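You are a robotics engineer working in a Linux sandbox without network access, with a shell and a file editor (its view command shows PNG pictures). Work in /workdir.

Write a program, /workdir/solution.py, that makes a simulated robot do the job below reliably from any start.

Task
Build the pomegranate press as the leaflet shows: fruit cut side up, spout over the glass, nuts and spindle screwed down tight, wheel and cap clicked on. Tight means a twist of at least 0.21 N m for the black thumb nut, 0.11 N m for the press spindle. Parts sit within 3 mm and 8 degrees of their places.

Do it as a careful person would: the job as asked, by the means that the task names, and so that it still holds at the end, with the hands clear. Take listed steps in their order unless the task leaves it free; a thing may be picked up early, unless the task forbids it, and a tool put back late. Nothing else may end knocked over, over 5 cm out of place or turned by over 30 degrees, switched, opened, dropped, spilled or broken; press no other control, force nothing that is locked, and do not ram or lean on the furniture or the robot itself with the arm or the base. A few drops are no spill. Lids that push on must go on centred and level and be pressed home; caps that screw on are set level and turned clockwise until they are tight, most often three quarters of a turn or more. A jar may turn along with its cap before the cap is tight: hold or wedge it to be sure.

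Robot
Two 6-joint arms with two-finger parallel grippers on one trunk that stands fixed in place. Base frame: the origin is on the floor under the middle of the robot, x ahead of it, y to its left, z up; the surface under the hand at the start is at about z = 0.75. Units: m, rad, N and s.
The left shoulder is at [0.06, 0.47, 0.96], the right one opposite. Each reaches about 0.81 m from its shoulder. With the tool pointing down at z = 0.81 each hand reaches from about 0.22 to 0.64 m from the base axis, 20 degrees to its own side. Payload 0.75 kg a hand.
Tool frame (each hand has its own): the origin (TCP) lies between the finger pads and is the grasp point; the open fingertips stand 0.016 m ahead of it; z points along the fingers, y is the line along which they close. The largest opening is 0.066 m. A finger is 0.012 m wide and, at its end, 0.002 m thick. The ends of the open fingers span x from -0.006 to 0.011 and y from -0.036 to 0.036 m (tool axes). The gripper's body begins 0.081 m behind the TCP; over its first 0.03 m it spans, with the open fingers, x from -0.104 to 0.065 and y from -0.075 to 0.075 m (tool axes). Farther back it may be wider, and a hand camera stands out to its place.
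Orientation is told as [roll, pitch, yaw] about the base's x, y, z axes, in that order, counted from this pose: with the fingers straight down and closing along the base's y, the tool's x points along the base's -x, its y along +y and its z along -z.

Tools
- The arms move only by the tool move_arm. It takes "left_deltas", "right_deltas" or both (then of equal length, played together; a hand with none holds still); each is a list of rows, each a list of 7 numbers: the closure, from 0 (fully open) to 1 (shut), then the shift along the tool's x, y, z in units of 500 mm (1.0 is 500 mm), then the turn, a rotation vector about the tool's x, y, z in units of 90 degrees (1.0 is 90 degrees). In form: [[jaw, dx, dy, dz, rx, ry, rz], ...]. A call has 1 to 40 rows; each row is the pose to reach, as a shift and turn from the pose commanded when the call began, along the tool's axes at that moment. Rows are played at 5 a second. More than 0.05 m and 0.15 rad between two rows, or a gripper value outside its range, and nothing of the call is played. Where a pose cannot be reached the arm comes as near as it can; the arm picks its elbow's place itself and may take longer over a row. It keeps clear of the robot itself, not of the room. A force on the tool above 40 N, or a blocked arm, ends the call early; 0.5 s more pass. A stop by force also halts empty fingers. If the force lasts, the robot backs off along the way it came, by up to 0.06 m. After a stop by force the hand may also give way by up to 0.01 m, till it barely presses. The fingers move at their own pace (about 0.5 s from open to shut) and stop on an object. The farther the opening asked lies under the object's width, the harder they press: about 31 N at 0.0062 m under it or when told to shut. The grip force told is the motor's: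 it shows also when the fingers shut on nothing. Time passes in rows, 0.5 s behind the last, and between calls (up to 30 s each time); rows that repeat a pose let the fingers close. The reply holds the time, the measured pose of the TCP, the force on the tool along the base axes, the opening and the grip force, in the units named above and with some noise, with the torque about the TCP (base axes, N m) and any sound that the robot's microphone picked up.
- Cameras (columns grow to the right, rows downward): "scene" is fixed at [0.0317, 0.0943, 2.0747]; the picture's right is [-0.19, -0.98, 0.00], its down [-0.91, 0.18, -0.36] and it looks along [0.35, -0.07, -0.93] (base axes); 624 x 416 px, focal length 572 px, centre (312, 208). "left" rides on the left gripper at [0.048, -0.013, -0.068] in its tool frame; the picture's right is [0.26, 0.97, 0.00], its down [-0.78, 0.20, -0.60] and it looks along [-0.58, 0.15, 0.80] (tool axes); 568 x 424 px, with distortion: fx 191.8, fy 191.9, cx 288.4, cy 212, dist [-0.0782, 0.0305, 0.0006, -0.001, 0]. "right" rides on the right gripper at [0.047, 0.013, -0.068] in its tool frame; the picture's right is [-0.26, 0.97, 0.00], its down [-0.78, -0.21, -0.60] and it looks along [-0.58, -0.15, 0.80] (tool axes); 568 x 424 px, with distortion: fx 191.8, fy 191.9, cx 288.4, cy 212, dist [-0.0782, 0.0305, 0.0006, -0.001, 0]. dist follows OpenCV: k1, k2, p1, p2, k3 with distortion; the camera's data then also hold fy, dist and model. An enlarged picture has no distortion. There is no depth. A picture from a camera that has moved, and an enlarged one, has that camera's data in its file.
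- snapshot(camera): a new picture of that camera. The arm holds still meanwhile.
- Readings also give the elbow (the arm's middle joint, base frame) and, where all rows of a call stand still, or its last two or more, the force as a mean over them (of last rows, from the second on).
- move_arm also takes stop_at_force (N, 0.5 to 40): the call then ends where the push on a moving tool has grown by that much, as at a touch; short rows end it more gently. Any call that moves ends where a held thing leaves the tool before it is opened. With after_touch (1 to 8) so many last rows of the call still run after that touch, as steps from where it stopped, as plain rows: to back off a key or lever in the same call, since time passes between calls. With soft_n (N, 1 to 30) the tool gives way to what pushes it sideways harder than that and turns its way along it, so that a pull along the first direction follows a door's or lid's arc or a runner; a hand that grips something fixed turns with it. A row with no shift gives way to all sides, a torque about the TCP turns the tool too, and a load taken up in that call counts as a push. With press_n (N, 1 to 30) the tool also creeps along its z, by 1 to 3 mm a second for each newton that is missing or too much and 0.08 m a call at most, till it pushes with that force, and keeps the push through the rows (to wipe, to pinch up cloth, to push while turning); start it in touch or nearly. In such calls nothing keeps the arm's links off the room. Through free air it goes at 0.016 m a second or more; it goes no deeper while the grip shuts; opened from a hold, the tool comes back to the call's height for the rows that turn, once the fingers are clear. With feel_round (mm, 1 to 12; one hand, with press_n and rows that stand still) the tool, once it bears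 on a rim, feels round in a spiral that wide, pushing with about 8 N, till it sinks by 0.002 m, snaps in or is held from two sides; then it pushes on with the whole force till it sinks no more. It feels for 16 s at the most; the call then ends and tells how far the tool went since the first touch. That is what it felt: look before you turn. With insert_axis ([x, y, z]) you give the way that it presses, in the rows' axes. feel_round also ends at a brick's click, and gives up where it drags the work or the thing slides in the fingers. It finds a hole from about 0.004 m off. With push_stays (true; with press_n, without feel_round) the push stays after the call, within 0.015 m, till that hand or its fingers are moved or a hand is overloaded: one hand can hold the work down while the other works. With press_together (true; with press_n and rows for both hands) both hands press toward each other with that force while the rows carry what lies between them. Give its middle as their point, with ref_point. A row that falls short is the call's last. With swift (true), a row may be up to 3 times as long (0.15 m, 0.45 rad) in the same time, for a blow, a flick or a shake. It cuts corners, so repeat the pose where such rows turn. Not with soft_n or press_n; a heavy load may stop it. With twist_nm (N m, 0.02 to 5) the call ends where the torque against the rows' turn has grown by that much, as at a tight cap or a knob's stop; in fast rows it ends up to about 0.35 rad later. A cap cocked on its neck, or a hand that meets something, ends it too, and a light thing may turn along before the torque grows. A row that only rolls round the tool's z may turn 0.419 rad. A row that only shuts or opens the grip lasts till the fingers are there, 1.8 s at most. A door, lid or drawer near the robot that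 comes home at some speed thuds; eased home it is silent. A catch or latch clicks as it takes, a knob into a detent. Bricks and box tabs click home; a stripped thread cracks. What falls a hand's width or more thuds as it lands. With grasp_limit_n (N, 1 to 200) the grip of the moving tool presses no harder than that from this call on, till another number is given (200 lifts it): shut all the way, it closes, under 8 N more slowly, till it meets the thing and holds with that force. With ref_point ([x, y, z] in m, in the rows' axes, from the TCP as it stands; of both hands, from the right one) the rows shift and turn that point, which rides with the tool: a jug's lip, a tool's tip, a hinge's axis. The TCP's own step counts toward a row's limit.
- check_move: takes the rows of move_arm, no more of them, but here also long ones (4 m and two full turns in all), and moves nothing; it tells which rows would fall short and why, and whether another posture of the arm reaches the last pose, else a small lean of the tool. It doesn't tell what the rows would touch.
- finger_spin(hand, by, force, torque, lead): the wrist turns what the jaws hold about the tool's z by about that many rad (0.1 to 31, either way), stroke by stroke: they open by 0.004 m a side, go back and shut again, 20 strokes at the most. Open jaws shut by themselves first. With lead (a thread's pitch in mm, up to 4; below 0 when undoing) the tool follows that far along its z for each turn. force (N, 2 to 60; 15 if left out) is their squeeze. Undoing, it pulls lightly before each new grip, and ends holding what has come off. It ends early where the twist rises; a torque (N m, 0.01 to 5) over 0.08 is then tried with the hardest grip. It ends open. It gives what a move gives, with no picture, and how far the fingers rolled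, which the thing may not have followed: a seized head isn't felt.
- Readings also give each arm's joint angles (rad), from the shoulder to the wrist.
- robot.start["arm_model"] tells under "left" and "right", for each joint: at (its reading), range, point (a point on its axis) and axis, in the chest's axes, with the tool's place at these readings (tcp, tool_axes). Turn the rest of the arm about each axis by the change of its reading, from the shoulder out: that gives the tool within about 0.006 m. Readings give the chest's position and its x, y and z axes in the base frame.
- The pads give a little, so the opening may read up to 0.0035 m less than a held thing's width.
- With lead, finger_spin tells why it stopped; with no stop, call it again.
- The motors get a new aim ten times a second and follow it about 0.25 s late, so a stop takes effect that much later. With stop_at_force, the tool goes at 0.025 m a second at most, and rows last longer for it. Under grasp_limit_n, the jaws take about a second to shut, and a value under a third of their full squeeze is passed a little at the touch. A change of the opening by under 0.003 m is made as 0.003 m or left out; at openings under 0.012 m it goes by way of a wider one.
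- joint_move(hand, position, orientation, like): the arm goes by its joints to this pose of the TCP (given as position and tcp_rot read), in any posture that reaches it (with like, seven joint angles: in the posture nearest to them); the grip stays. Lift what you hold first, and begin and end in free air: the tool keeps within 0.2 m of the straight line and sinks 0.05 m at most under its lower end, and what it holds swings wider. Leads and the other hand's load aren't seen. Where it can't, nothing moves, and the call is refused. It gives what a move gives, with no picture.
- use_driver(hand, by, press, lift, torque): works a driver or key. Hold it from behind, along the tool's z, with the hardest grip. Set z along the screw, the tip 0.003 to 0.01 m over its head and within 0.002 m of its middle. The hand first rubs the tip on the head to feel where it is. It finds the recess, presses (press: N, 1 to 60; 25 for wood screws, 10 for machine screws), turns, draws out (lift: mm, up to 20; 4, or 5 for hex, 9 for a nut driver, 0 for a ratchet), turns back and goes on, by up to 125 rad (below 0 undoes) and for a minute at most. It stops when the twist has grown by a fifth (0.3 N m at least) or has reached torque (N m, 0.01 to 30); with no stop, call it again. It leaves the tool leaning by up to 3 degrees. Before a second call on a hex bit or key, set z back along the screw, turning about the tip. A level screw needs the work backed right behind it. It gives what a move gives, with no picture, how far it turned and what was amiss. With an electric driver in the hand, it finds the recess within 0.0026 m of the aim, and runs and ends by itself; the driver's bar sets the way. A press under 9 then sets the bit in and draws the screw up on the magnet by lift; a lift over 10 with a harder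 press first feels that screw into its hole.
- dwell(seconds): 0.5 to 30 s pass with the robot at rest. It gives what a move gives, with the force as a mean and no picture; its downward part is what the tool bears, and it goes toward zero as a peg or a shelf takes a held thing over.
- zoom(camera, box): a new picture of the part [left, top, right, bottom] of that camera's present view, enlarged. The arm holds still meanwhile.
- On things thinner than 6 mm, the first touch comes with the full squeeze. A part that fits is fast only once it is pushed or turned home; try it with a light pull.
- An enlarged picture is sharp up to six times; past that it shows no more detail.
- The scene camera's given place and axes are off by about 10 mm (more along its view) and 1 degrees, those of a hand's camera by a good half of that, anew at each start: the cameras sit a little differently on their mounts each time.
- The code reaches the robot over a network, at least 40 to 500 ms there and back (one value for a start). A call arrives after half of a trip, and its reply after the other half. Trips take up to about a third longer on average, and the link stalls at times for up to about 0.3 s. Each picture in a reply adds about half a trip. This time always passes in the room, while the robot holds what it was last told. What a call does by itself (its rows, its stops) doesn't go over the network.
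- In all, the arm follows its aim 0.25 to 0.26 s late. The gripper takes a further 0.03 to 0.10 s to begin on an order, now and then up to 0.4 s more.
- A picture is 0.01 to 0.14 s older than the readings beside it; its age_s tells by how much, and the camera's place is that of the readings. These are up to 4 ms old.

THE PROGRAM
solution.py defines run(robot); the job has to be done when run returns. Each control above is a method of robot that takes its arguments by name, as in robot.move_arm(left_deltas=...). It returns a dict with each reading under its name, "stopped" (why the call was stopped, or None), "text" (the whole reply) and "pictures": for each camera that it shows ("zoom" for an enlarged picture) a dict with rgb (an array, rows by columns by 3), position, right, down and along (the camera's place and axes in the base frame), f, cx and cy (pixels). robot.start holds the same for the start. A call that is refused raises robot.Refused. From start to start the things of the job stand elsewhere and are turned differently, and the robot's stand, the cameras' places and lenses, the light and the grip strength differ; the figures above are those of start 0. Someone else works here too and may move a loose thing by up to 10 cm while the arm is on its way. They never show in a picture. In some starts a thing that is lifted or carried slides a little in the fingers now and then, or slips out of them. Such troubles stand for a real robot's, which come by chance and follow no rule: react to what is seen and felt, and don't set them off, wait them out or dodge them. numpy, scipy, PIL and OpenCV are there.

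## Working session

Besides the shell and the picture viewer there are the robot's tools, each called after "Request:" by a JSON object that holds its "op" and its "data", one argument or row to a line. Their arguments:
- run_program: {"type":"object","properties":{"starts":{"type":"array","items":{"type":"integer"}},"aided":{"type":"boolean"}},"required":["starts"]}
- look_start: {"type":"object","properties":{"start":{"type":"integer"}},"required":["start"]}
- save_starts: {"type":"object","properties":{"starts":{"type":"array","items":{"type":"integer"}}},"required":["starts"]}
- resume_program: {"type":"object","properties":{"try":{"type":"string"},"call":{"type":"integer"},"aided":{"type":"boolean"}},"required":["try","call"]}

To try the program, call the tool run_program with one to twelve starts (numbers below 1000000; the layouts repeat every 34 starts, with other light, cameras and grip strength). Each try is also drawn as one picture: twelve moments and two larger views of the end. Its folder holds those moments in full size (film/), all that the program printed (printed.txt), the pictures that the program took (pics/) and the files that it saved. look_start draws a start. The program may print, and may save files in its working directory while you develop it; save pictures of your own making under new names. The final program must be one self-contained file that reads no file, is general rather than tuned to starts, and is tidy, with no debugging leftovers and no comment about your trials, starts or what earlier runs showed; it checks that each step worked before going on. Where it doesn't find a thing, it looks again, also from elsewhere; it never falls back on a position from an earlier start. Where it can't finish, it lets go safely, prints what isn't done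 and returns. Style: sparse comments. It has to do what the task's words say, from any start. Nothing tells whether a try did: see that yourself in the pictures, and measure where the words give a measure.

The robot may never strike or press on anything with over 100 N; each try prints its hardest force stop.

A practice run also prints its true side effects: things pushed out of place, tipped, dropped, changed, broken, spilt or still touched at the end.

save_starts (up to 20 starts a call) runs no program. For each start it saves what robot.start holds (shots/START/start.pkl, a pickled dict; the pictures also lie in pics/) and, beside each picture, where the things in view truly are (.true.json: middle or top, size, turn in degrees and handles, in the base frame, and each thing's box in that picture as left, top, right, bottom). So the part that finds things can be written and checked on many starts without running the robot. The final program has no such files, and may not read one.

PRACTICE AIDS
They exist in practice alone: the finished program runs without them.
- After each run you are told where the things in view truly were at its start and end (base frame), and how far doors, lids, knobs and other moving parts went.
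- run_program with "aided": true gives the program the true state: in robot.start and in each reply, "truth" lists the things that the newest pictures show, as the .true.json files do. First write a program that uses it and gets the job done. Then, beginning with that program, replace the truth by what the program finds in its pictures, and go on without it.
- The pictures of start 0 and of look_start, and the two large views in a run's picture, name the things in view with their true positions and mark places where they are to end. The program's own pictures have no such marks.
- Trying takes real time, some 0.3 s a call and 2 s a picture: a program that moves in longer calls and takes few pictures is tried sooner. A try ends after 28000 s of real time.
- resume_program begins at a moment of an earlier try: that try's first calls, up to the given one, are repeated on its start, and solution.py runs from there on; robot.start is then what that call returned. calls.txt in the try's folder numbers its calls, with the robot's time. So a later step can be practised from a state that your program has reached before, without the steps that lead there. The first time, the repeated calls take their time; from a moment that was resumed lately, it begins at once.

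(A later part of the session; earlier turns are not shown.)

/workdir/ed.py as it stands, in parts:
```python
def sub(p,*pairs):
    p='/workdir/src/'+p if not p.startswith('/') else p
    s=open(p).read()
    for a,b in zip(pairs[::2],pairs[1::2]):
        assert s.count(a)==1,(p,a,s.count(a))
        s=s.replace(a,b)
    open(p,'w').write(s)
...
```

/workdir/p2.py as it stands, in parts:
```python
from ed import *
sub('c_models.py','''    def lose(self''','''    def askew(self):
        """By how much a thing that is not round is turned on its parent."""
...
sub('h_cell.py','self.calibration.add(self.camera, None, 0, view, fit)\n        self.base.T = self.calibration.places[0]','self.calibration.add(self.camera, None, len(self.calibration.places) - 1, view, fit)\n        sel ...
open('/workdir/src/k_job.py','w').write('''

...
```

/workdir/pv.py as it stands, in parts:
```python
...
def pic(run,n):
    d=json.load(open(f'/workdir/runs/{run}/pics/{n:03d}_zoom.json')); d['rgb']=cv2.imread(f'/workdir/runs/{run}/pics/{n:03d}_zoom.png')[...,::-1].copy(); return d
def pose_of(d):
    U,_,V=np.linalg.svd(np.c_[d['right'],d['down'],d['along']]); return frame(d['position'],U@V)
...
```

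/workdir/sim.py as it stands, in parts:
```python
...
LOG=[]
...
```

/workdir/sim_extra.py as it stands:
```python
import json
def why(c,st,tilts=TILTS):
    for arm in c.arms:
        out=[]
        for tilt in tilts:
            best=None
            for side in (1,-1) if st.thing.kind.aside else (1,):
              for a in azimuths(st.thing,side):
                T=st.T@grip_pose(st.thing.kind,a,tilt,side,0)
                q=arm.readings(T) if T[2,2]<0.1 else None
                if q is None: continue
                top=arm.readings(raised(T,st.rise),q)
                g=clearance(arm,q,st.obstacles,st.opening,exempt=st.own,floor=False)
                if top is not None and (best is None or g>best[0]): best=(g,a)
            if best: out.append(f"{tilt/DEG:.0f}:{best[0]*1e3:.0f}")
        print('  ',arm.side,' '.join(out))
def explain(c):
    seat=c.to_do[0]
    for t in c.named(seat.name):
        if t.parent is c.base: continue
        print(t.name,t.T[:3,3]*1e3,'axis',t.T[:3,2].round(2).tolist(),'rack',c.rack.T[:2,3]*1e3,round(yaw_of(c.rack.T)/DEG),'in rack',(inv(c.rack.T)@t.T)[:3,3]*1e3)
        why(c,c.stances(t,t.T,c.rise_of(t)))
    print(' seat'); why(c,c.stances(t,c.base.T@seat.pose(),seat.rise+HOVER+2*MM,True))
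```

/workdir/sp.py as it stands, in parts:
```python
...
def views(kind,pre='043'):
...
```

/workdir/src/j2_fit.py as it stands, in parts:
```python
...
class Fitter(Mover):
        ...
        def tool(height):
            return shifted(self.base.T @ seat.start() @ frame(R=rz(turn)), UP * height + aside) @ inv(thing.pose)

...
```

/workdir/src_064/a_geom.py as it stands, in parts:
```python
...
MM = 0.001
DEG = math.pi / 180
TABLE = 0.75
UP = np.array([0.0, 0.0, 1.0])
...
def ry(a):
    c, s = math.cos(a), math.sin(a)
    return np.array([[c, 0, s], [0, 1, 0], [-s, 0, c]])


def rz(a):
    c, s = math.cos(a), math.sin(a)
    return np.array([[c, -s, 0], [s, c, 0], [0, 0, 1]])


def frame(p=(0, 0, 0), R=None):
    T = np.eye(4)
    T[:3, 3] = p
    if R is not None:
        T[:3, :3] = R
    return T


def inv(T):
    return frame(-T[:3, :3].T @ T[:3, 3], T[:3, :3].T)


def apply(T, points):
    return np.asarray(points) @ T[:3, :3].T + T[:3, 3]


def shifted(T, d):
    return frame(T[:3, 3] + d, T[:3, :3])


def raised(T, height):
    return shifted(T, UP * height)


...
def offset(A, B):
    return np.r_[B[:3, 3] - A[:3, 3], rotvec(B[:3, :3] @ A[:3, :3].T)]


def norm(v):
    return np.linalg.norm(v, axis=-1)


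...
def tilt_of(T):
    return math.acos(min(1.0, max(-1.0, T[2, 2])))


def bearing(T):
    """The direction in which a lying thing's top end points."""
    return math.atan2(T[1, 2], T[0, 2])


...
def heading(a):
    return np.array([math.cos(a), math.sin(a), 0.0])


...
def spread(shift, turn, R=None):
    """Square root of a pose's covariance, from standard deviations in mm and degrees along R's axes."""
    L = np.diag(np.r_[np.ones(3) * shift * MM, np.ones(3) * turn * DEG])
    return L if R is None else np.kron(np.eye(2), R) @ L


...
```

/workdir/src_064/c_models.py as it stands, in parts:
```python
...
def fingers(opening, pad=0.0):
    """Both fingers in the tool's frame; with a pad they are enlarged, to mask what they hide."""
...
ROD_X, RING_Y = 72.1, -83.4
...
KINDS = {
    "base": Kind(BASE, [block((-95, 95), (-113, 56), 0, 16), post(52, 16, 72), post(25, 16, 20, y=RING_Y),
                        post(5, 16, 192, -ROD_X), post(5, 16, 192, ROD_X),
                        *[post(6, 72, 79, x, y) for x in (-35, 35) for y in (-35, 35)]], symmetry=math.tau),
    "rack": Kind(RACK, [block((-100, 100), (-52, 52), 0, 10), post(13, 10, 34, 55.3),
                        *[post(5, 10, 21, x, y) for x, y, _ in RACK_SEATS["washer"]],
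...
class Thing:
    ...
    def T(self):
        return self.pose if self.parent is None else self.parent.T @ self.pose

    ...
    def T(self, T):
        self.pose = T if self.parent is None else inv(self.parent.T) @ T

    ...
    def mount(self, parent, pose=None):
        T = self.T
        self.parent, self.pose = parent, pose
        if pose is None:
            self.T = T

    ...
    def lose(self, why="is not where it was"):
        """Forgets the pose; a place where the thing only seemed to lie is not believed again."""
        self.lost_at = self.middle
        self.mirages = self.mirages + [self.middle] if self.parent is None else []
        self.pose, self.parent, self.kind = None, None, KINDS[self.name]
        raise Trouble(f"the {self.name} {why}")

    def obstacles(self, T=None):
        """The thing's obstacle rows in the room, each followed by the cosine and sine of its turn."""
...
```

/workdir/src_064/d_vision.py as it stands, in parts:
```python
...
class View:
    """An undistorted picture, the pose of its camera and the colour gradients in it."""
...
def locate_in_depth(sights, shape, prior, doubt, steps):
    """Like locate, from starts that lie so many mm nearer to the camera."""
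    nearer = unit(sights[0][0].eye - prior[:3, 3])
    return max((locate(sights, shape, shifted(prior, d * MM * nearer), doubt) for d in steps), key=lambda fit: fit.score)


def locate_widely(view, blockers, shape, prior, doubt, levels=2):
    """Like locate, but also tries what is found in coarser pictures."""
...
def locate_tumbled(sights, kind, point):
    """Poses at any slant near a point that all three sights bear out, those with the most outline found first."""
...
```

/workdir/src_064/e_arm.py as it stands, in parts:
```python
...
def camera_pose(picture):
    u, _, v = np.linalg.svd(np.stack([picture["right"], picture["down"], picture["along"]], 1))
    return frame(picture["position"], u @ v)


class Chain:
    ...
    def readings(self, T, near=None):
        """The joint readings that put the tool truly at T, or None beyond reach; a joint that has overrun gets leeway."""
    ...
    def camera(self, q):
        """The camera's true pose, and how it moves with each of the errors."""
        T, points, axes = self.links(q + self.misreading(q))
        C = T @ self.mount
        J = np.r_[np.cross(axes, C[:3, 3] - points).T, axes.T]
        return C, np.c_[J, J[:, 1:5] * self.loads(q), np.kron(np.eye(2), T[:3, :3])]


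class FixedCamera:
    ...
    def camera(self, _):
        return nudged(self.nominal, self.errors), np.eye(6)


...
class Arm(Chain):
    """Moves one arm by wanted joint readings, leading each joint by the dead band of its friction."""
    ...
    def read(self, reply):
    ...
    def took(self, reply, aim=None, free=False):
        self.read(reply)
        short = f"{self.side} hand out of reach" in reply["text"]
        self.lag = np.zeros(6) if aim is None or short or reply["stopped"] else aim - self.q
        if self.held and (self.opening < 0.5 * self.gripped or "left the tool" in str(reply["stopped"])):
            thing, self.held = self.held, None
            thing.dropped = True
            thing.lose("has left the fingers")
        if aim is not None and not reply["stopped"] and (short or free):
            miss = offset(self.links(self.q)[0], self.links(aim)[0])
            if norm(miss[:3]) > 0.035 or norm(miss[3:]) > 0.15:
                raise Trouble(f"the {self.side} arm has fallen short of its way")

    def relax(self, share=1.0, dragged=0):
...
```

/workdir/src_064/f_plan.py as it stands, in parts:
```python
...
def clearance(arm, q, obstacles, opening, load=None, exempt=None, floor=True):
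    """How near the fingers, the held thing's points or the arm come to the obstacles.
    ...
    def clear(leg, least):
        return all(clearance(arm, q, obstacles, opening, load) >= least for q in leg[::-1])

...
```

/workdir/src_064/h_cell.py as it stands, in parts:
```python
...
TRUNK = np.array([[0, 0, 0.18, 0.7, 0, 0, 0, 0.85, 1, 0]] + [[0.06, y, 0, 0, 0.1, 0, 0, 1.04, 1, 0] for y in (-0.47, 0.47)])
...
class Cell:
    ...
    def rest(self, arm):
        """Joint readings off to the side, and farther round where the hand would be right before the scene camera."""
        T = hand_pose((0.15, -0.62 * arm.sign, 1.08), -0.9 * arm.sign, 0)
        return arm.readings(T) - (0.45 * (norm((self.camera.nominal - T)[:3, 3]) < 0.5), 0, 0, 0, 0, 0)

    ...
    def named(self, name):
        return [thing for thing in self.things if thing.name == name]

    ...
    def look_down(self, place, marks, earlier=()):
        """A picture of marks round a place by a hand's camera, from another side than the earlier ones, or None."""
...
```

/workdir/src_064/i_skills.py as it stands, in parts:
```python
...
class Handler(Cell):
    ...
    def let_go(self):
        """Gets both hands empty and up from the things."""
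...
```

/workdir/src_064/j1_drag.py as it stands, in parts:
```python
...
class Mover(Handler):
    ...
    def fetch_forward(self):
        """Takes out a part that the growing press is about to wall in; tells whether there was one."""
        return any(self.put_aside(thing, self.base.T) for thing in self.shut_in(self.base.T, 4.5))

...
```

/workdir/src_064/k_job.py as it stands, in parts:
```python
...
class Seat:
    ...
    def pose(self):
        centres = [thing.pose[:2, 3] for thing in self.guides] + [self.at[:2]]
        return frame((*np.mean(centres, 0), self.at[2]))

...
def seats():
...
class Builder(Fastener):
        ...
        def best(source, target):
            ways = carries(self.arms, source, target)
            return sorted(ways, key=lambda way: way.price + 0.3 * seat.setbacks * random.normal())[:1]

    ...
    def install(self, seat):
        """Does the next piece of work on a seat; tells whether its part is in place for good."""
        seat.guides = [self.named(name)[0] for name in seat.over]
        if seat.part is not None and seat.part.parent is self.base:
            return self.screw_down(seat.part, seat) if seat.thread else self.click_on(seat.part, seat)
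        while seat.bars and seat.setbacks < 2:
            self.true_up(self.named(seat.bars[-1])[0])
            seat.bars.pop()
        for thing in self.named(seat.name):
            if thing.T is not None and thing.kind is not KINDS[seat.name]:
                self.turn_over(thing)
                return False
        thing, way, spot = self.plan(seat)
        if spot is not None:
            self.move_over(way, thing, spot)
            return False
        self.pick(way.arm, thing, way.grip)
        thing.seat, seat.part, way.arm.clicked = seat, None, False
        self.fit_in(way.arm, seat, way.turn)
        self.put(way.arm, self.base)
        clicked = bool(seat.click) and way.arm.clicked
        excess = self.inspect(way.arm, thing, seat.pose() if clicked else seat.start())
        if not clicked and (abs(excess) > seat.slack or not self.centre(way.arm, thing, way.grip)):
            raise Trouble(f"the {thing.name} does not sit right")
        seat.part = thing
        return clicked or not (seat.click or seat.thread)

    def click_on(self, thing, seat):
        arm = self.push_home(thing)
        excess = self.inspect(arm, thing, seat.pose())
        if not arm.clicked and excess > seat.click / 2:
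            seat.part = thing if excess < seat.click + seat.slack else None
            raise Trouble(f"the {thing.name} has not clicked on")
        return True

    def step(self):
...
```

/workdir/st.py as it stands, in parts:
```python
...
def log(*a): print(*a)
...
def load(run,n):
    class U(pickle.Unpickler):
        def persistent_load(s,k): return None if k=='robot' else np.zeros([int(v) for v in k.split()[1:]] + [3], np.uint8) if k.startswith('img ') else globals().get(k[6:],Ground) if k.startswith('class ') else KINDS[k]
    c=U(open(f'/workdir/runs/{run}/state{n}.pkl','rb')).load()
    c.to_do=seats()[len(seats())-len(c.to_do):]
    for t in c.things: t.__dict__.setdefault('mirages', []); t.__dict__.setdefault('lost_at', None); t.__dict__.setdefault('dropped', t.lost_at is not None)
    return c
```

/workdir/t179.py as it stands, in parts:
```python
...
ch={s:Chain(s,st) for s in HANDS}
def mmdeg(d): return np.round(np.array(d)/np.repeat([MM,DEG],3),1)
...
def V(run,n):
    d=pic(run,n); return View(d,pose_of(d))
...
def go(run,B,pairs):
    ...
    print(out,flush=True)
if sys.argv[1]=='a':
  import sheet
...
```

```bash
cd /workdir; export OMP_NUM_THREADS=1 OPENBLAS_NUM_THREADS=1; python - <<'E'
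s=open('t179.py').read()
s=s[:s.index("if sys.argv[1]=='a'")]+'''
def rel(run,B,ns):
  for n in ns:
    v=V(run,n); v.T0=pose_of(pic(run,n)); best=None
    for side,c in ch.items():
      Tt=v.T0@inv(c.nominal_mount); k=[(fingers(0.021,2),Tt)]
      P=frame(apply(Tt,(0.0025,0,0.0105))-0.008*UP)
      g=locate_widely(v,k,KINDS['cap'].shape,P,spread([3,3,3],[4,4,0.01]))
      if best is None or g.score*g.count>best[0].score*best[0].count: best=g,k,Tt
    g,k,Tt=best
    W=frame((*g.T[:2,3],B[2,3]+0.198))
    w=locate_in_depth([(v,k+[(KINDS['cap'].shape,g.T)])],KINDS['wheel'].shape,W,spread([4,4,4],[1,1,0.01]),(-6,0,6))
    print(n,f'cap {g.score:.2f} wheel {w.score:.2f} {w.count}',mmdeg(offset(frame((0,0,0.0158)),inv(w.T)@g.T)),'tool',Tt[:3,3]*1e3,'in hand',(inv(Tt)@g.T)[:3,3]*1e3,flush=True)
if sys.argv[1]=='a':
  run='064_start179'
  B=frame((0.387,0.042,TABLE),rz(-90*DEG))
  go(run,B,[(1412,1413,'wheel',0,.066),(1455,1456,'cap',213.8,.066),(1502,1503,'cap',213.8,.066),(1546,1547,'cap',213.8,.066),(1581,1582,'cap',212.4,.066)])
else:
  rel('064_start180',frame((0.376,-0.044,TABLE)),(1190,1199))
  rel('064_start179',frame((0.376,-0.044,TABLE)),(1446,1489,1496,1533,1540))
'''
open('t179.py','w').write(s)
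E
(python t179.py a > t0.txt 2>&1 &  python t179.py b > t1.txt 2>&1; wait); cat t0.txt t1.txt; grep -h "^seated \(cap\|wheel\|crossbar\|spindle\)" runs/05[5-9]*/log.txt runs/06*/log.txt | awk '{print $2,$3,$7,$8,$9}' | tr -d '[]' | sort | awk '{printf "%s; ", $0}' | cut -c1-3000; cat src/j3_screw.py
```

```text
1412 press 0.34 n 2449 [ -1.5 -16.9  10.8  -1.   -1.5   1.2] | wheel 0.65 [-2.1  1.3  0.3 -0.5  0.1  0. ]
1455 press 0.60 n 1611 [ 1.3  1.2 11.1 -0.3  0.1  4. ] | wheel 0.85 [-0.1  0.   0.1  0.2  0.4 -0. ] | cap 0.89 [-0.5  0.2  0.4 -0.1  0.3  0. ]
1502 press 0.56 n 1234 [  4.3 -15.5  13.5  -1.6  -0.    1.8] | wheel 0.80 [-0.1  0.   0.   0.1  0.3 -0. ] | cap 0.92 [-0.3  0.3  0.2 -0.3  0.6  0. ]
1546 press 0.57 n 1460 [ -1.2 -13.1  13.   -1.2  -1.    2.4] | wheel 0.84 [ 0.  -0.   0.  -0.1  0.   0. ] | cap 0.89 [ 0.2  0.3 -0.1  0.1  0.7 -0. ]
1581 press 0.53 n 1368 [  8.2 -13.9  10.7  -1.5  -0.    1.9] | wheel 0.85 [-0.1 -0.  -0.  -0.   0.3  0. ] | cap 0.81 [-0.   0.4 -0.6 -0.9  0.3  0. ]
1190 cap 0.79 wheel 0.87 313 [ 0.8 -1.  10.8  0.3  0.5  0. ] tool [377.1 -36.1 994.8] in hand [ 0.8  2.4 22.6]
1199 cap 0.80 wheel 0.87 178 [ 0.7 -0.5 -0.6  0.2  0.4 -0. ] tool [377.7 -36.2 983. ] in hand [ 0.6  2.6 22.5]
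1446 cap 0.84 wheel 0.69 339 [-0.2 -0.4 10.1  0.4  0.   0. ] tool [387.8  34.1 991.4] in hand [ 6.6 -2.3  9. ]
1489 cap 0.76 wheel 0.64 317 [-0.1 -2.3 11.1  1.2 -0.1  0. ] tool [381.4  37.7 997. ] in hand [ 9.6  1.8 11.1]
1496 cap 0.78 wheel 0.80 119 [ 0.7 -0.3 -1.   0.6  0.1  0. ] tool [381.8  39.9 985.2] in hand [ 9.4  1.8 11. ]
1533 cap 0.77 wheel 0.70 351 [-1.4 -1.9 10.6  0.6 -0.6 -0. ] tool [387.   40.7 995.9] in hand [ 9.5  1.8 10.5]
1540 cap 0.80 wheel 0.78 133 [ 0.  -0.7 -0.8 -0.8 -2.6 -0. ] tool [388.   42.6 984.7] in hand [ 9.4  1.8 10.4]
cap -0.0  1.5 0.4; cap -0.1  -0.2 -0.3; cap -0.1  -0.3 -0.1; cap -0.1  -0.4 -0.1; cap -0.1  0.5 0.4; cap -0.2  -0.1 -0.2; cap -0.2  -0.5 0.; cap -0.3  -0.2 0.3; cap -0.3  0.2 1.2; cap -0.3  0.9 0.1; cap -0.4  -0.1 -0.2; cap -0.4  -0.4 1.2; cap -0.4  -0.8 0.6; cap -0.4  -0.9 0.9; cap -0.4  -1.1 -0.4; cap -0.4  0.3 -0.7; cap -0.4  0.7 0.1; cap -0.4  0.9 -0.4; cap -0.4  1.3 -0.6; cap -0.5  0.6 -0.7; cap -0.5  0.9 -0.6; cap -0.5  1. -0.4; cap -0.5  1.1 0.; cap -0.6  -0.6 -0.9; cap -0.6  -0.9 0.9; cap -0.6  0.2 -0.8; cap -0.7  -1.3 1.1; cap -0.7  0.3 0.1; cap -1.3  -2.9 -0.6; cap 0.1  -0.1 1.2; cap 0.1  0.2 -0.3; cap 0.1  0.5 0.9; cap 0.1  0.7 -0.3; cap 0.1  1.2 0.1; cap 0.2  1.2 -0.7; cap 0.3  -1.3 0.4; cap 0.3  0.3 -0.3; cap 0.3  2.3 -0.3; cap 0.4  -1. -0.5; cap 0.4  0.3 0.2; cap 0.4  0.8 -0.6; cap 0.4  1.3 -0.1; cap 0.5  -0.7 -0.9; cap 0.5  -1. 0.7; crossbar -0.0  -0.2 0.3; crossbar -0.1  -0.5 0.3; crossbar -0.1  0.3 0.; crossbar -0.4  -1.2 0.4; crossbar 0.1  -0.3 0.5; crossbar 0.1  0.4 -0.4; crossbar 0.1  0.8 -0.7; crossbar 0.1  0.8 0.2; crossbar 0.2  -0.3 -0.2; crossbar 0.2  -0.6 0.3; crossbar 0.2  -0.7 -0.3; crossbar 0.2  -0.9 0.3; crossbar 0.2  0.1 0.4; crossbar 0.2  0.2 -0.1; crossbar 0.2  0.4 -0.6; crossbar 0.3  -0.1 -0.1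; crossbar 0.3  -0.8 0.2; crossbar 0.3  -0.8 0.7; crossbar 0.3  0.8 -0.7; crossbar 0.4  -0.1 0.1; crossbar 0.4  0.2 -0.2; crossbar 0.4  0.5 -0.2; crossbar 0.5  -0.7 0.4; crossbar 0.5  0.5 0.5; crossbar 0.5  1. -0.3; crossbar 0.9  -0.7 0.3; crossbar 1.1  -0.4 -0.5; spindle -0.0  0.6 0.7; spindle -0.2  0.8 -1.2; spindle -3.0  -0.8 -1.3; spindle -6.4  -1.7 -0.9; spindle 0.0  -0.4 -0.5; spindle 0.4  0.1 0.1; spindle 0.5  -0.1 -0.2; spindle 0.5  0.5 -0.; spindle 0.6  -0. -0.7; spindle 0.6  -0.1 0.1; spindle 0.6  -0.3 0.5; spindle 0.6  -0.7 0.3; spindle 0.6  0.2 -0.3; spindle 0.7  0.5 0.6; spindle 0.8  -0.1 0.1; spindle 0.8  -0.4 -0.7; spindle 0.8  -0.7 -0.2; spindle 0.9  -0.1 -0.6; spindle 0.9  -0.5 -0.6; spindle 0.9  0.5 -0.3; spindle 0.9  1.2 -0.3; spindle 1.0  -0.5 0.; spindle 1.0  -0.8 0.2; spindle 1.0  -0.9 0.3; spindle 1.0  -1. -0.1; spindle 1.1  -0.2 -0.1; spindle 1.1  -0.9 0.2; spindle 1.1  0.1 -0.3; spindle 1.1  0.6 -0.5; spindle 1.1  0.9 -0.6; spindle 1.3  -0.2 0.4; spindle 1.3  -0.4 -0.3; spindle 1.3  -0.4 0.3; spindle 1.3  -0.8 0.3; spindle 1.3  -1.3 -0.; spindle 1.3  0.3 0.1; spindle 1.3  1.2 -0.7; spindle 1.4  -0.3 0.1; spindle 1.4  0.7 -0.4; spindle 1.5  -0.7 0.2; spindle 1.6  -0.5 0.2; spindle 1.6  0.6 0.3; spindle 1.6  0.8 -0.6; spindle 1.8  -0.4 -0.3; spindle 1.8  0.3 0.2; spindle 1.8  0.7 0.1; wheel -0.1  0.2 0.1; wheel -0.2  0.7 -0.4; wheel -0.3  -0. 0.; wheel -0.3  -0.5 -0.5; wheel -0.3  0.2 -0.8; wheel -0.3  0.5 -0.2; wheel -0.3  0.7 -0.5; wheel -0.4  -0.2 0.8; wheel -0.5  -0.3 -0.; wheel -0.5  0.3 0.2; wheel -0.5  1. 0.4; wheel -0.6  -0. -0.3; wheel -0.6  -0.9 -0.2; wheel -0.6  0.3 -0.; wheel -0.7  -0.8 0.4; wheel -0.8  -0.2 -0.2; wheel -0.8  -0.4 -0.1; wheel -0.8  -1.2 -0.; wheel -0.9  0.1 -0.2; wheel -0.9 


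# ---------------------------------------------------------------- screwing

WRIST_TRAVEL = 2.7
UPRIGHT = (0.0, 1, 0.0)


class Thread:
    """How far a screwed part goes down its thread and how far in one turn (mm), and the twist that it gets."""

    def __init__(self, travel, lead, twist):
        self.travel, self.lead, self.twist = travel * MM, lead * MM, twist


class Fastener(Fitter):
    """Screws things down."""

    def take_upright(self, thing):
        """Brings an upright hand round a thing that sits on the press, and tells which arm that is."""
        source = self.stances(thing, thing.T, 0.015, True)
        options = [(price, a, arm) for arm in self.arms for price, a in source.options(arm, UPRIGHT)]
        if not options:
            raise Trouble(f"no hand can stand upright over the {thing.name}")
        _, azimuth, arm = min(options, key=lambda option: option[0])
        self.grasp(arm, thing, (azimuth, *UPRIGHT))
        return arm

    def wind_back(self, arm, thing, start):
        """Turns the open hand back to a reading of the wrist, and centres it on the thing again."""
        arm.set_jaw(thing.kind.width + 0.012)
        arm.roll(-start - arm.sign * arm.q[5], 0.4)
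        goal = thing.T @ grip_pose(thing.kind, 0, *UPRIGHT)
        gap = arm.stray(goal, (0, 0, 0))
        if norm(gap[:2]) > 1.5 * MM or abs(gap[2]) > 2.5 * MM:
            arm.settle(goal @ frame(R=rz(yaw_of(inv(goal) @ arm.T))), within=0.8 * MM, slack=2 * MM, tries=6)

    def twist(self, arm, thing, angle, step, lead, force, torque):
        """Grips the thing and turns it clockwise; tells whether the torque was reached, and how far it went."""
        arm.set_jaw(0, force)
        if abs(arm.opening - thing.kind.width) > 5 * MM:
            raise Trouble(f"the fingers did not close on the {thing.name}")
        turn = arm.roll(angle, step, lead, twist_nm=torque)
        log(f"  twist {torque} turned {turn:.2f} z {(arm.T[2, 3] - TABLE) * 1e3:.1f} {arm.reply[arm.side + '_torque'][2]} {said(arm.reply)[:70]}")  #DBG
        return "torque" in str(arm.reply["stopped"]), turn

    def screw_down(self, thing, seat):
        """Turns a thing down its thread stroke by stroke, and then tight."""
        thread, bottom = seat.thread, seat.at[2]
        arm, firm = self.take_upright(thing), 0
        for _ in range(int(2 * thread.travel / thread.lead) + 8):
            self.wind_back(arm, thing, 1.0 if firm else WRIST_TRAVEL)
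            if firm:
                stopped, turn = self.twist(arm, thing, 0.6, 0.025, 0, 200, thread.twist)
            else:
                stopped, turn = self.twist(arm, thing, 2 * WRIST_TRAVEL, 0.3, thread.lead, 15, 0.1)
            thing.pose[2, 3] = max(bottom, thing.pose[2, 3] - turn / math.tau * thread.lead)
            firm = firm + 1 if stopped else 0
            if firm == 3:
                break
        self.release(arm, thing)
        excess = self.inspect(arm, thing, raised(seat.pose(), thing.pose[2, 3] - bottom if firm < 3 else 0))
        if abs(excess) > seat.slack or firm < 3:
            raise Trouble(f"the {thing.name} is not screwed down tight")
        return True
```

```bash
cd /workdir; export OMP_NUM_THREADS=1 OPENBLAS_NUM_THREADS=1; python - <<'E'
from ed import sub
sub('e_arm.py','''            if norm(miss[:3]) > 0.035 or norm(miss[3:]) > 0.15:
''','''            if norm(miss[:3]) > 0.035 or norm(miss[3:]) > 0.15:
                self.lag = np.zeros(6)
''','''            thing.dropped = True
''','')
sub('c_models.py','''        self.lost_at = self.middle
''','''        self.lost_at, self.dropped = self.middle, self.dropped or self.parent is not None
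''')
sub('k_job.py','''        seat.part = thing
        return clicked or''','''        seat.part, thing.pose = thing, seat.pose() if clicked else thing.pose
        return clicked or''','''has not clicked on")
        return True''','''has not clicked on")
        thing.pose = seat.pose()
        return True''')
E
grep -n "dropped" src/*.py; ls runs/06*/state*.pkl | tail -8; grep -l "next cap" runs/0[56]*/log.txt | tail -3; cat sim.py | head -70; sed -n '/def fetch_forward/,$p' src/j1_drag.py
```

```text
src/c_models.py:151:        self.mirages, self.dropped = [], False
src/c_models.py:172:        return [name for name in KINDS if name == self.name or self.dropped and name == "upturned " + self.name]
src/c_models.py:178:        return self.dropped and self.parent is None and tilt_of(self.T) > 6 * DEG and not (rolled or self.name in RODS)
src/c_models.py:192:        self.lost_at, self.dropped = self.middle, self.dropped or self.parent is not None
src/h_cell.py:194:        if not (thing.dropped and thing.name not in RODS and self.seek_tumbled(thing)):
src/k_job.py:156:            self.account_for([thing for thing in self.things if thing.dropped or not self.sited])
runs/063_start166/state382.pkl
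runs/063_start166/state464.pkl
runs/063_start166/state531.pkl
runs/063_start166/state57.pkl
runs/063_start166/state572.pkl
runs/063_start166/state611.pkl
runs/063_start166/state81.pkl
runs/063_start166/state869.pkl
runs/057_start144/log.txt
runs/057_start145/log.txt
runs/057_start146/log.txt
"""Planning only: ideal arms, no pictures. sim.py [starts]"""
exec(open('/workdir/st.py').read())
LOG=[]
def log(*a): LOG.append(' '.join(map(str,a)))
def checkpoint(c): pass
def over(n):
    for d in sorted(glob.glob(f'/workdir/runs/0[3-9]*_start{n}'))[::-1]:
        f=sorted(glob.glob(d+'/k/0[0-3]*_over.pkl')); st=sorted(int(x.split('state')[1][:-4]) for x in glob.glob(d+'/state*.pkl'))
        if f and st and st[0]<150:
            o=pickle.load(open(f[0],'rb')); o['rgb']=cv2.imdecode(o['jpg'],1)
            return View(o,o['T']),load(d.split('/')[-1],st[0]).base.T
    d=sorted(glob.glob(f'/workdir/runs/01[12]_start{n}'))[-1]
    o=pickle.load(open(d+'/over.pkl','rb'));c=pickle.load(open(d+'/cal.pkl','rb'))
    return View(o,c['scene']),c['base']
class R:
    truth=None
    start=pickle.load(open('/workdir/shots/0/start.pkl','rb'))
def _play(s,path,free=True,lead=True,**o):
    s.q=path[-1]; s.rowsum=getattr(s,'rowsum',0)+len(path)
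def _jaw(s,opening,force=None):
    s.jaw=1-opening/FULL_OPENING; s.opening=max(opening,s.want)
def _settle(s,T,*a,**k):
    q=s.readings(T,s.q)
    if q is None: log('settle out of reach')
    else: s.q=q
    return 0
Arm.play,Arm.set_jaw,Arm.settle,Arm.want=_play,_jaw,_settle,0.007
Arm.look=lambda *a,**k: None
class Sim(Builder):
    def setup(s,n):
        v,B=over(n); s.top=TopView(v); s.base.T=B
        for a in s.arms: a.q=s.rest(a)
        s.rack=Thing('rack',level(find_rack(s.top).T)); s.things+=[s.rack]+[Thing(k) for k in PARTS]
        for name,S in RACK_SEATS.items():
            for t,at in zip(s.named(name),S): t.mount(s.rack,frame(np.array(at)*MM))
        Builder.take_stock(s); s.ground.maps[...,1]=1
        sp=s.named('spindle')[0]
        if sp.T is None:
            tr=[t for t in json.load(open(f'/workdir/shots/{n%34}/pics/000_scene.true.json'))['things'] if 'spindle' in t['name']][0]
            sp.T=lying((*tr['centre'][:2],TABLE+.013),0.5,8*DEG,sp.kind)
    def look_over(s): return s.top
    def take_stock(s):
        for a in s.arms: s.park(a)
    def find_close(s,arm,thing): arm.want=thing.kind.width; return 0
    def sight_held(s,arm): pass
    def sight_press(s,arm,*a,**k): arm.want=arm.want if arm.held else .007
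    def inspect(s,arm,thing,w):
        arm.line(arm.tool(s.lookout(arm,arm.T,0.025,thing))); thing.pose=level(frame(w[:3,3],thing.pose[:3,:3]),w[2,3]); return 0
    def press(s,arm,*a,**o): arm.clicked=True
    def twist(s,arm,thing,*a): return True,0
    def wind_back(s,*a): pass
    def follow_up(s,*a): pass
    def build(s):
        while s.to_do:
            s.to_do[0].steps+=1; s.step(); assert not s.to_do or s.to_do[0].steps<12
    def sink(s,arm,goal,depth,speed,**o):
        Builder.sink(s,arm,goal,depth,speed,**o); arm.settle(goal); return 0
    def haul(s,end):
        holds=[inv(s.base.T)@a.T for a in s.arms]; s.base.T=end
        for a,h in zip(s.arms,holds): a.settle(end@h)
exec(open('/workdir/sim_extra.py').read())
def trial(n):
    LOG.clear(); t0=time.time(); c=Sim(R); c.setup(n); err=''
    try: c.build()
    except Exception as e:
        err=traceback.format_exc().splitlines(); err=' '.join(l.split(', in ')[-1] for l in err if ', in ' in l)[-70:]+' '+err[-1]
        pickle.dump(0,open('/dev/null','wb')); c.robot=None
    picks=[l.split() for l in LOG if l.startswith('pick')]
    out=f"{n} {time.time()-t0:.0f}s {[l[6:18] for l in LOG if l.startswith('stand')][-1:]} {[l.replace('np.float64','') for l in LOG if l.startswith('drag')]} "+' '.join(f"{p[1][:4]}{p[2][0].upper()}{p[6]}" for p in picks)+' V'+' '.join(l.split()[1][1:4] for l in LOG if 'vantage' in l)+'\n      '+err
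    return out.rstrip(),c
    def fetch_forward(self):
        """Takes out a part that the growing press is about to wall in; tells whether there was one."""
        return any(self.put_aside(thing, self.base.T) for thing in self.shut_in(self.base.T, 4.5))

    def rod_grips(self, arm, x, goal):
        """Poses of the tool on a rod, in the base's frame, with the jaws closing along the pull."""
        poses, others, options = [between(self.base.T, goal, s) for s in (0, 0.33, 0.67, 1)], self.obstacles(self.base), []
        pull = unit(apply(goal, (x, 0, 0)) - apply(self.base.T, (x, 0, 0))) @ poses[1][:3, :3]
        for height, ahead, tilt, azimuth in itertools.product((0.1, 0.125, 0.15, 0.165), (0, 7 * MM), TILTS, AZIMUTHS):
            G, price, q = hand_pose((x, 0, height), azimuth, tilt, ROD_GRIP + ahead * UP), 0, None
            askew = 1 - (G[:3, 1] @ pull) ** 2
            stations = [(T, G) for T in poses] + [(T, backed_off(G)) for T in (poses[0], goal)]
            for T, pose in stations if askew < 0.6 else ():
                q = arm.readings(T @ pose, q)
                gap = 0 if q is None else clearance(arm, q, np.vstack([others, self.base.obstacles(T)]), 0.036)
                if gap < 6 * MM:
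                    break
                price = max(price, strain(q) + 4 * math.exp(-gap / 0.008))
                if T is goal and pose is not G:
                    options.append((price + 25 * height + 150 * ahead + 0.3 * abs(tilt) + 8 * askew, G))
        return sorted(options, key=lambda option: option[0])[:70]

    def plan_drag(self, stand):
        """A pose on the way to the stand, as far as may be, and the grips by which the base gets there."""
        def apart(A, B):
            a, b = (apply(G, HAND_BALLS[:, :3]) for G in (A, B))
            return (norm(a[:, None] - b) - HAND_BALLS[:, 3:] - HAND_BALLS[:, 3]).min() > 0.012

        for share in (1, 0.6, 0.3):
            goal = between(self.base.T, stand, share)
            grips = [[self.rod_grips(arm, arm.sign * x * MM, goal) for arm in self.arms] for x in (-ROD_X, ROD_X)]
            pairs = [(p + r, A, B) for both in grips for (p, A), (r, B) in itertools.product(*both) if apart(A, B)]
            if pairs:
                return goal, dict(zip(self.arms, min(pairs, key=lambda pair: pair[0])[1:]))
        raise Trouble("the hands cannot reach the rods of the base")

    def drag(self, goal, grips):
        log("drag", [(round(G[2, 3], 2), round(tilt_of(G @ frame(R=DOWN)) / DEG), round(abs(G[1, 1]), 2)) for G in grips.values()])  #DBG
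        for arm, G in grips.items():
            self.travel(arm, self.above(arm, self.base.T @ backed_off(G), 0), alone=arm is self.arms[0])
            self.sight_press(arm, 5, 2)
            arm.set_jaw(0.036)
            arm.line(self.base.T @ backed_off(G))
            arm.line(self.base.T @ G)
            arm.settle(self.base.T @ G, within=1 * MM, slack=2 * MM, tries=3)
        for arm in self.arms:
            arm.set_jaw(0, 200)
        if all(3 * MM < arm.opening < 11 * MM for arm in self.arms):
            self.haul(goal)
        for arm in self.arms:
            arm.set_jaw(0.036)
            arm.relax()
        for arm, G in grips.items():
            arm.line(arm.T @ inv(G) @ backed_off(G))
            arm.set_jaw(FULL_OPENING)
        self.park(self.arms[1])
        self.sight_press(self.arms[0], 8, 5)

    def haul(self, goal):
        """Moves both hands with the base in short pulls, leading each by what it trails, and reckons its pose from theirs."""
        start, aims, leads = self.base.T, [arm.T for arm in self.arms], np.zeros((2, 3))
        holds, way = [inv(start) @ T for T in aims], offset(start, goal)
        pulls = int(max(norm(way[:3]) / 0.025, norm(way[3:]) / 0.1)) + 1
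        for share in np.r_[1:pulls + 1, pulls] / pulls:
            wanted = [between(start, goal, share) @ hold for hold in holds]
            origins, aims = aims, [shifted(T, lead) for T, lead in zip(wanted, leads)]
            paths = [[arm.readings(between(A, B, s), arm.q) for s in np.r_[1:7, 6] / 6] for arm, A, B in zip(self.arms, origins, aims)]
            if any(q is None for path in paths for q in path):
                return
            orders = [arm.rows(path) for arm, path in zip(self.arms, paths)]
            reply = self.robot.move_arm(left_deltas=orders[0][0], right_deltas=orders[1][0])
            for arm, (_, aim), T, lead in zip(self.arms, orders, wanted, leads):
                arm.took(reply, aim)
                lead[:2] = np.clip(lead[:2] + 0.8 * (T - arm.T)[:2, 3], -0.02, 0.02)
            a, c, b, d = (apply(T, ROD_GRIP) for T in holds + [arm.T for arm in self.arms])
            turn = math.atan2((d - b)[1], (d - b)[0]) - math.atan2((c - a)[1], (c - a)[0])
            self.base.T = level(frame((b + d) / 2, rz(turn)) @ frame(-(a + c) / 2))
            log(f"  hauled {mmdeg(offset(between(start, goal, share), self.base.T))} leads {leads[:, :2].ravel() * 1e3} apart {norm((d - b)[:2]) * 1e3:.1f}")  #DBG
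            if reply["stopped"]:
                return

    def bring_base_nearer(self):
        """Clears one thing away or, once the way is free, slides the base; tells whether that has gone all the way."""
        stand, shut_in = self.choose_stand()
        blocking = self.in_the_way(stand)
        log(f"stand {stand[:2, 3] * 1e3} way {[t.name for t in blocking]} shut {[t.name for t in shut_in]}")  #DBG
        if any(self.put_aside(thing, stand, self.sweep(stand)) for thing in blocking + shut_in):
            return False
        if blocking:
            raise Trouble(f"there is no place to put the {blocking[0].name} aside")
        self.drag(*self.plan_drag(stand))
        return norm(offset(self.base.T, stand)[:2]) < 0.02
```

```bash
cd /workdir; export OMP_NUM_THREADS=1 OPENBLAS_NUM_THREADS=1; cat st.py; grep "checkpoint" runs/057_start144/log.txt | tr '\n' ';' | cut -c1-1500; cat > t180.py <<'E'
exec(open('/workdir/sim.py').read().split('def trial')[0])
import sys
def cp(run,name): return [l.split()[2] for l in open(f'runs/{run}/log.txt') if l.startswith('=== checkpoint') and l.split()[-1]==name][0]
def pic(run,n):
    d=json.load(open(f'/workdir/runs/{run}/pics/{n:03d}_zoom.json')); d['rgb']=cv2.imread(f'/workdir/runs/{run}/pics/{n:03d}_zoom.png')[...,::-1].copy(); return d
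def get(run,name):
    c=load(run,int(cp(run,name))); c.__class__=Sim
    S=seats(); k=len(S)-len(c.to_do); c.done,c.to_do=S[:k],S[k:]
    for t in c.things:
        if t.seat is not None: t.seat=[x for x in S if x.name==t.seat.name and norm(x.at-t.seat.at)<.01][0]
    return c
if sys.argv[1]=='a':
    run='064_start180'; sights=[]; K=KINDS['cap']; W0=frame((0.376,-0.044,TABLE+0.198))
    for n in (1205,1215,1224,1229,1230,1235):
        d=pic(run,n); v=View(d,camera_pose(d))
        w=locate_widely(v,[],KINDS['wheel'].shape,W0,spread([8,8,8],[1,1,0.01]))
        print(n,f'{w.score:.2f}',w.count,mmdeg(offset(W0,w.T)))
        if w.score>0.4: sights.append((View(d,W0@inv(w.T)@camera_pose(d)),[(KINDS['wheel'].shape,W0)]))
    for T in locate_tumbled(sights[:3],K,W0[:3,3]+0.023*UP): print((apply(T,K.top/2*UP)-W0[:3,3])*1e3,round(tilt_of(T)/DEG),round(bearing(T)/DEG))
else:
  for run in ('057_start144','057_start145'):
    c=get(run,'cap'); cap=c.named('cap')[0]; seat=c.to_do[0]; seat.guides=c.named('wheel'); cap.seat=seat
    cap.pose=None; place=apply(c.base.T,(0,0,0.221)); views=[]
    class VV: pass
    def look(s,*a,**k):
        v=VV(); v.eye=s.camera(s.q)[0][:3,3]; return v
    Arm.look=look; keep=lambda *a:None
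    for i in range(3): views.append(c.look_down(place,[0.07*heading(a) for a in range(6)],views)); print(None if views[-1] is None else (views[-1].eye-place)*1e3)
    for b,t in ((0,20),(2,30),(4,12)):
        cap.parent=None; cap.dropped=True
        cap.pose=frame(place+0.011*heading(b)+0.002*UP,rz(b)@ry(t*DEG))@frame(-0.0075*UP)
        for a in c.arms: a.q=c.rest(a)
        LOG.clear(); seat.part=None
        try: print(cap.tumbled,c.fetch_forward(),c.install(seat))
        except Trouble as e: print('T',e)
        print([l for l in LOG if l.startswith(('pick','plan'))],flush=True)
  c=get('057_start144','pan'); c.base.T=frame((0.392,-0.016,TABLE),rz(-87*DEG)); a=c.arms[0]; pan=c.named('pan')[0]
  a.q=np.array([0.79,0.733,1.255,0.532,0.749,2.05]); pan.T=c.base.T@frame((0,0,0.085)); pan.mount(a); a.held=pan; a.as_taken=pan.pose; a.opening=0.003; a.jaw=1
  a.q=np.array([0.937,0.74,1.262,0.494,0.745,2.068])
  try: c.let_go(); print('put at',pan.T[:3,3]*1e3)
  except Trouble as e: print('T',e)
E
(python t180.py a > t0.txt 2>&1 &  python t180.py b > t1.txt 2>&1; wait); cat t0.txt t1.txt
```

```text
"""Loads a checkpoint offline."""
import glob,os,sys
exec(''.join(open(f).read() for f in sorted(glob.glob('/workdir/src/*.py')))+'\n'+open('/workdir/debug.py').read())
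def log(*a): print(*a)
def keep(*a): pass
def load(run,n):
    class U(pickle.Unpickler):
        def persistent_load(s,k): return None if k=='robot' else np.zeros([int(v) for v in k.split()[1:]] + [3], np.uint8) if k.startswith('img ') else globals().get(k[6:],Ground) if k.startswith('class ') else KINDS[k]
    c=U(open(f'/workdir/runs/{run}/state{n}.pkl','rb')).load()
    c.to_do=seats()[len(seats())-len(c.to_do):]
    for t in c.things: t.__dict__.setdefault('mirages', []); t.__dict__.setdefault('lost_at', None); t.__dict__.setdefault('dropped', t.lost_at is not None)
    return c
=== checkpoint 59 cpu 26 next glass;=== checkpoint 82 cpu 38 next glass;=== checkpoint 104 cpu 51 next glass;=== checkpoint 131 cpu 66 next glass;=== checkpoint 160 cpu 81 next glass;=== checkpoint 201 cpu 90 next glass;=== checkpoint 237 cpu 97 next strainer;=== checkpoint 278 cpu 105 next pan;=== checkpoint 318 cpu 111 next disc;=== checkpoint 356 cpu 119 next fruit;=== checkpoint 414 cpu 128 next basket;=== checkpoint 468 cpu 138 next plate;=== checkpoint 511 cpu 147 next column;=== checkpoint 573 cpu 157 next column;=== checkpoint 636 cpu 167 next crossbar;=== checkpoint 684 cpu 175 next washer;=== checkpoint 724 cpu 191 next washer;=== checkpoint 759 cpu 199 next nut;=== checkpoint 799 cpu 208 next nut;=== checkpoint 877 cpu 212 next nut;=== checkpoint 918 cpu 220 next nut;=== checkpoint 992 cpu 223 next spindle;=== checkpoint 1038 cpu 238 next spindle;=== checkpoint 1123 cpu 240 next wheel;=== checkpoint 1162 cpu 246 next wheel;=== checkpoint 1191 cpu 248 next cap;=== checkpoint 1231 cpu 255 next cap;=== checkpoint 1258 cpu 257 next None;
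1205 0.76 719 [-3.1 -0.5 -0.5  0.4  0.7 -0. ]
1215 0.74 586 [ -0.9 -12.6 -11.4  -1.7   0.4   0. ]
1224 0.75 342 [ -4.7 -12.3 -11.2  -1.5   0.6  -0. ]
1229 0.60 286 [-2.5 -2.2 -0.1 -0.2  0.5  0. ]
1230 0.60 286 [-2.5 -2.2 -0.1 -0.2  0.5  0. ]
1235 0.00 0 [0. 0. 0. 0. 0. 0.]
[10.7  1.4 25.1] 30 18
[10.7  1.4 25.1] 30 18
[10.7  1.5 25.1] 30 18
[10.7  1.5 25.1] 30 18
[10.7  1.5 25.2] 30 18
[10.7  1.5 25.2] 30 18
[10.7  1.5 25.2] 30 18
[10.7  1.5 25.1] 30 18
[10.7  1.4 25.2] 30 18
[ 9.4  1.1 22.6] 151 -163
[ 9.4  1.1 22.7] 150 -163
[ 9.4  1.1 22.6] 151 -163
[ 9.4  1.1 22.6] 151 -163
[ 9.4  1.1 22.6] 151 -163
[ 9.4  1.1 22.7] 151 -163
[ 9.4  1.1 22.7] 150 -163
[ 9.4  1.1 22.7] 150 -163
[ 9.4  1.1 22.7] 151 -163
[11.3 -2.4 30.9] 168 -167
[11.3  6.4 14.5] 172 9
[27.5  4.2  9.6] 69 -169
[-13.4 -91.4 158.7]
[ 28.4 114.3 189.5]
[-150.3   73.5  156.8]
Traceback (most recent call last):
  File "/workdir/t180.py", line 34, in <module>
    try: print(cap.tumbled,c.fetch_forward(),c.install(seat))
                                             ~~~~~~~~~^^^^^^
  File "<string>", line 2938, in install
  File "<string>", line 2592, in fit_in
  File "<string>", line 3095, in probe
AttributeError: 'NoneType' object has no attribute 'truth'
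```

```bash
cd /workdir; export OMP_NUM_THREADS=1 OPENBLAS_NUM_THREADS=1; sed -i 's/^import sys$/import sys\nprobe=lambda *a:None\nSim.sight_held=lambda *a:None/; s/((0,20),(2,30),(4,12))/((0,30),(1.5,30),(3,30),(4.5,30),(4,12))/' t180.py; python t180.py b
```

```text
[-13.4 -91.4 158.7]
[ 28.4 114.3 189.5]
[-150.3   73.5  156.8]
True False False
['plan cap [(3.4, True)]', 'pick cap left az 180 tilt -32 1']
True False False
['plan cap [(3.5, True)]', 'pick cap left az 180 tilt -32 1']
True False False
['plan cap [(3.5, True)]', 'pick cap left az 180 tilt -32 1']
True False False
['plan cap [(3.4, True)]', 'pick cap left az 180 tilt -32 1']
True False False
['plan cap [(3.2, True)]', 'pick cap left az 180 tilt -12 1']
[  5.3  10.7 181.2]
[   2.  -206.7  174.9]
[-106.6  164.1  139.9]
True False False
['plan cap [(3.4, True)]', 'pick cap left az 180 tilt -32 1']
True False False
['plan cap [(3.5, True)]', 'pick cap left az 180 tilt -32 1']
True False False
['plan cap [(3.5, True)]', 'pick cap left az 180 tilt -32 1']
True False False
['plan cap [(3.4, True)]', 'pick cap left az 180 tilt -32 1']
True False False
['plan cap [(3.2, True)]', 'pick cap left az 180 tilt -12 1']
put at [528.  84. 750.]
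```

```bash
cd /workdir; export OMP_NUM_THREADS=1 OPENBLAS_NUM_THREADS=1; cat > t181.py <<'E'
exec(open('/workdir/st.py').read())
c=load('057_start144',278); c.base.T=frame((0.392,-0.016,TABLE),rz(-87*DEG)); a=c.arms[0]; a.errors=a.guess*0
q=np.array([0.79,0.733,1.255,0.532,0.749,2.05]); T=a.tool(q); T=shifted(T,np.array([-4.2,4.7,1.2])*MM)
print(TABLE)
for h in (0.02,0.01,0,-0.005,-0.013):
    qq=a.readings(raised(T,h),q); print(h,clearance(a,qq,TRUNK,0.003,exempt=c.base.obstacles(),floor=False)*1e3, [apply(inv(raised(T,h))@c.base.T,(x*MM,0,0.192))*1e3 for x in (-ROD_X,ROD_X)])
E
python t181.py
```

```text
0.75
0.02 -14.600843042904637 [array([-13.6,  39.8, -90.7]), array([106.6,  36. , -11.1])]
0.01 -24.600843042904536 [array([ -8.1,  39.3, -99. ]), array([112.1,  35.4, -19.4])]
0 -25.500748573623692 [array([  -2.6,   38.8, -107.3]), array([117.6,  34.9, -27.7])]
-0.005 -25.500748573623742 [array([   0.2,   38.5, -111.5]), array([120.3,  34.6, -31.9])]
-0.013 -25.50074857362379 [array([   4.6,   38.1, -118.2]), array([124.7,  34.2, -38.6])]
```

```bash
cd /workdir; export OMP_NUM_THREADS=1 OPENBLAS_NUM_THREADS=1; cat > t181.py <<'E'
exec(open('/workdir/st.py').read())
for d in sorted(glob.glob('runs/0[56]*/moves.txt'))[-34:]:
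    run=d.split('/')[1]; ns=sorted(int(x.split('state')[1][:-4]) for x in glob.glob(f'runs/{run}/state*.pkl'))
    if len(ns)<8: continue
    try: c=load(run,ns[-1])
    except Exception as e: continue
    M=np.loadtxt(d); O=c.base.obstacles(); out=[]; cur=[]
    for m in M:
        if m[3]:
            a=c.arms[int(m[0]>0)]; q=m[4+24:4+30]
            if norm((a.tool(q)-c.base.T)[:2,3])<0.11: cur.append(clearance(a,q,TRUNK,0.03,exempt=O,floor=False))
        elif cur: out.append(round(min(cur)*1e3)); cur=[]
    print(run,out[:12],flush=True)
E
timeout 100 python t181.py
```

```text
054_start121 [-12, -11, 34, 48, 12, 12, 11, 12, 8, 30, 30, 25]
054_start122 [-10, -18, 35, 51, 20, 12, 14, 10, 5, 25, 26, 25]
054_start123 [-3, -24, 31, 26, 9, 10, 12, 11, 10, 11, 11, 12]
055_start120 []
056_start124 [3, 35, 17, 16, 13, 14, 13, 15, 26, 19, 18, 25]
056_start125 [-22, 37, 26, 11, 11, 13, 13, 15, 14, 21, 23, 24]
056_start126 [14, 40, 42, 11, 12, 11, 13, 7, 22, 29, 21, 48]
056_start127 [-40, -15, 32, 26, 13, 1, 6, 13, 27, 33, 23, 24]
056_start128 [-16, 29, 11, 24, 0, 7, 11, 29, 30, 30, 22, 27]
056_start129 [-20, 33, 12, 31, 2, 9, 29, 32, 24, 25, 71, 48]
056_start130 [33, 12, 6, 6, 16, 12, 12, 8, 23, 22, 24, 74]
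056_start131 [-17, 35, 13, 10, 11, 11, 15, 6, 25, 26, 24, 124]
056_start132 [-13, 33, 13, 22, 10, 12, 13, 28, 13, 15, 25, 23]
056_start133 [53, 23, 11, 11, 12, 12, 8, 14, 24, 23, 72, 63]
056_start134 [-20, -14, -4, -21, 38, 12, 15, 10, 10, 15, 13, 32]
056_start135 [-17, -21, 28, 22, 30, 8, 11, 14, 14, 34, 34, 32]
057_start136 [-16, -21, 32, 27, 21, 13, 11, 13, 14, 30, 23, 23]
057_start137 [-16, -18, -11, 32, 32, 32, 10, 3, 9, 27, 32, 25]
057_start138 [11, 18, 27, 22, 11, 14, 15, 15, 13, 13, 22, 24]
057_start139 [-5, 37, 12, 20, 12, 10, 12, 33, 14, 14, 25, 23]
057_start140 [11, -42, 32, 25, 23, 11, 13, 17, 15, 14, 21, 28]
057_start141 [23, -14, 30, 32, 11, 2, 15, 13, 31, 23, 32, 25]
057_start142 [-13, -16, -23, 38, 27, 37, 6, 12, 10, 14, 13, 13]
057_start143 [-9, -24, 31, 15, 23, 11, 7, 14, 9, 25, 138, 23]
057_start144 [-16, 22, 33, 23, 9, 8, 9, 11, 26, 29, 32, 20]
057_start145 [-1, -6, 33, 25, 23, 11, 13, 13, 16, 23, 32, 21]
057_start146 [-25, 24, 12, 10, 2, 12, 14, 16, 15, 35, 34, 32]
057_start147 [-32, 0, -14, 33, 17]
063_start127 [-39, -14, 34, 26, 23, 3, 7, 13, 15, 28, 31, 12]
063_start140 [12, -44, 34, 24, 23, 12, 9, 12, 16, 24, 27, 1]
063_start162 [2, -7, 33, 14, 24, 20, 3, 7, 13, 27, 31, 24]
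063_start166 [-8, -14, 32, 11, 21, 13, 11, 15, 29, 32, 15, 14]
```

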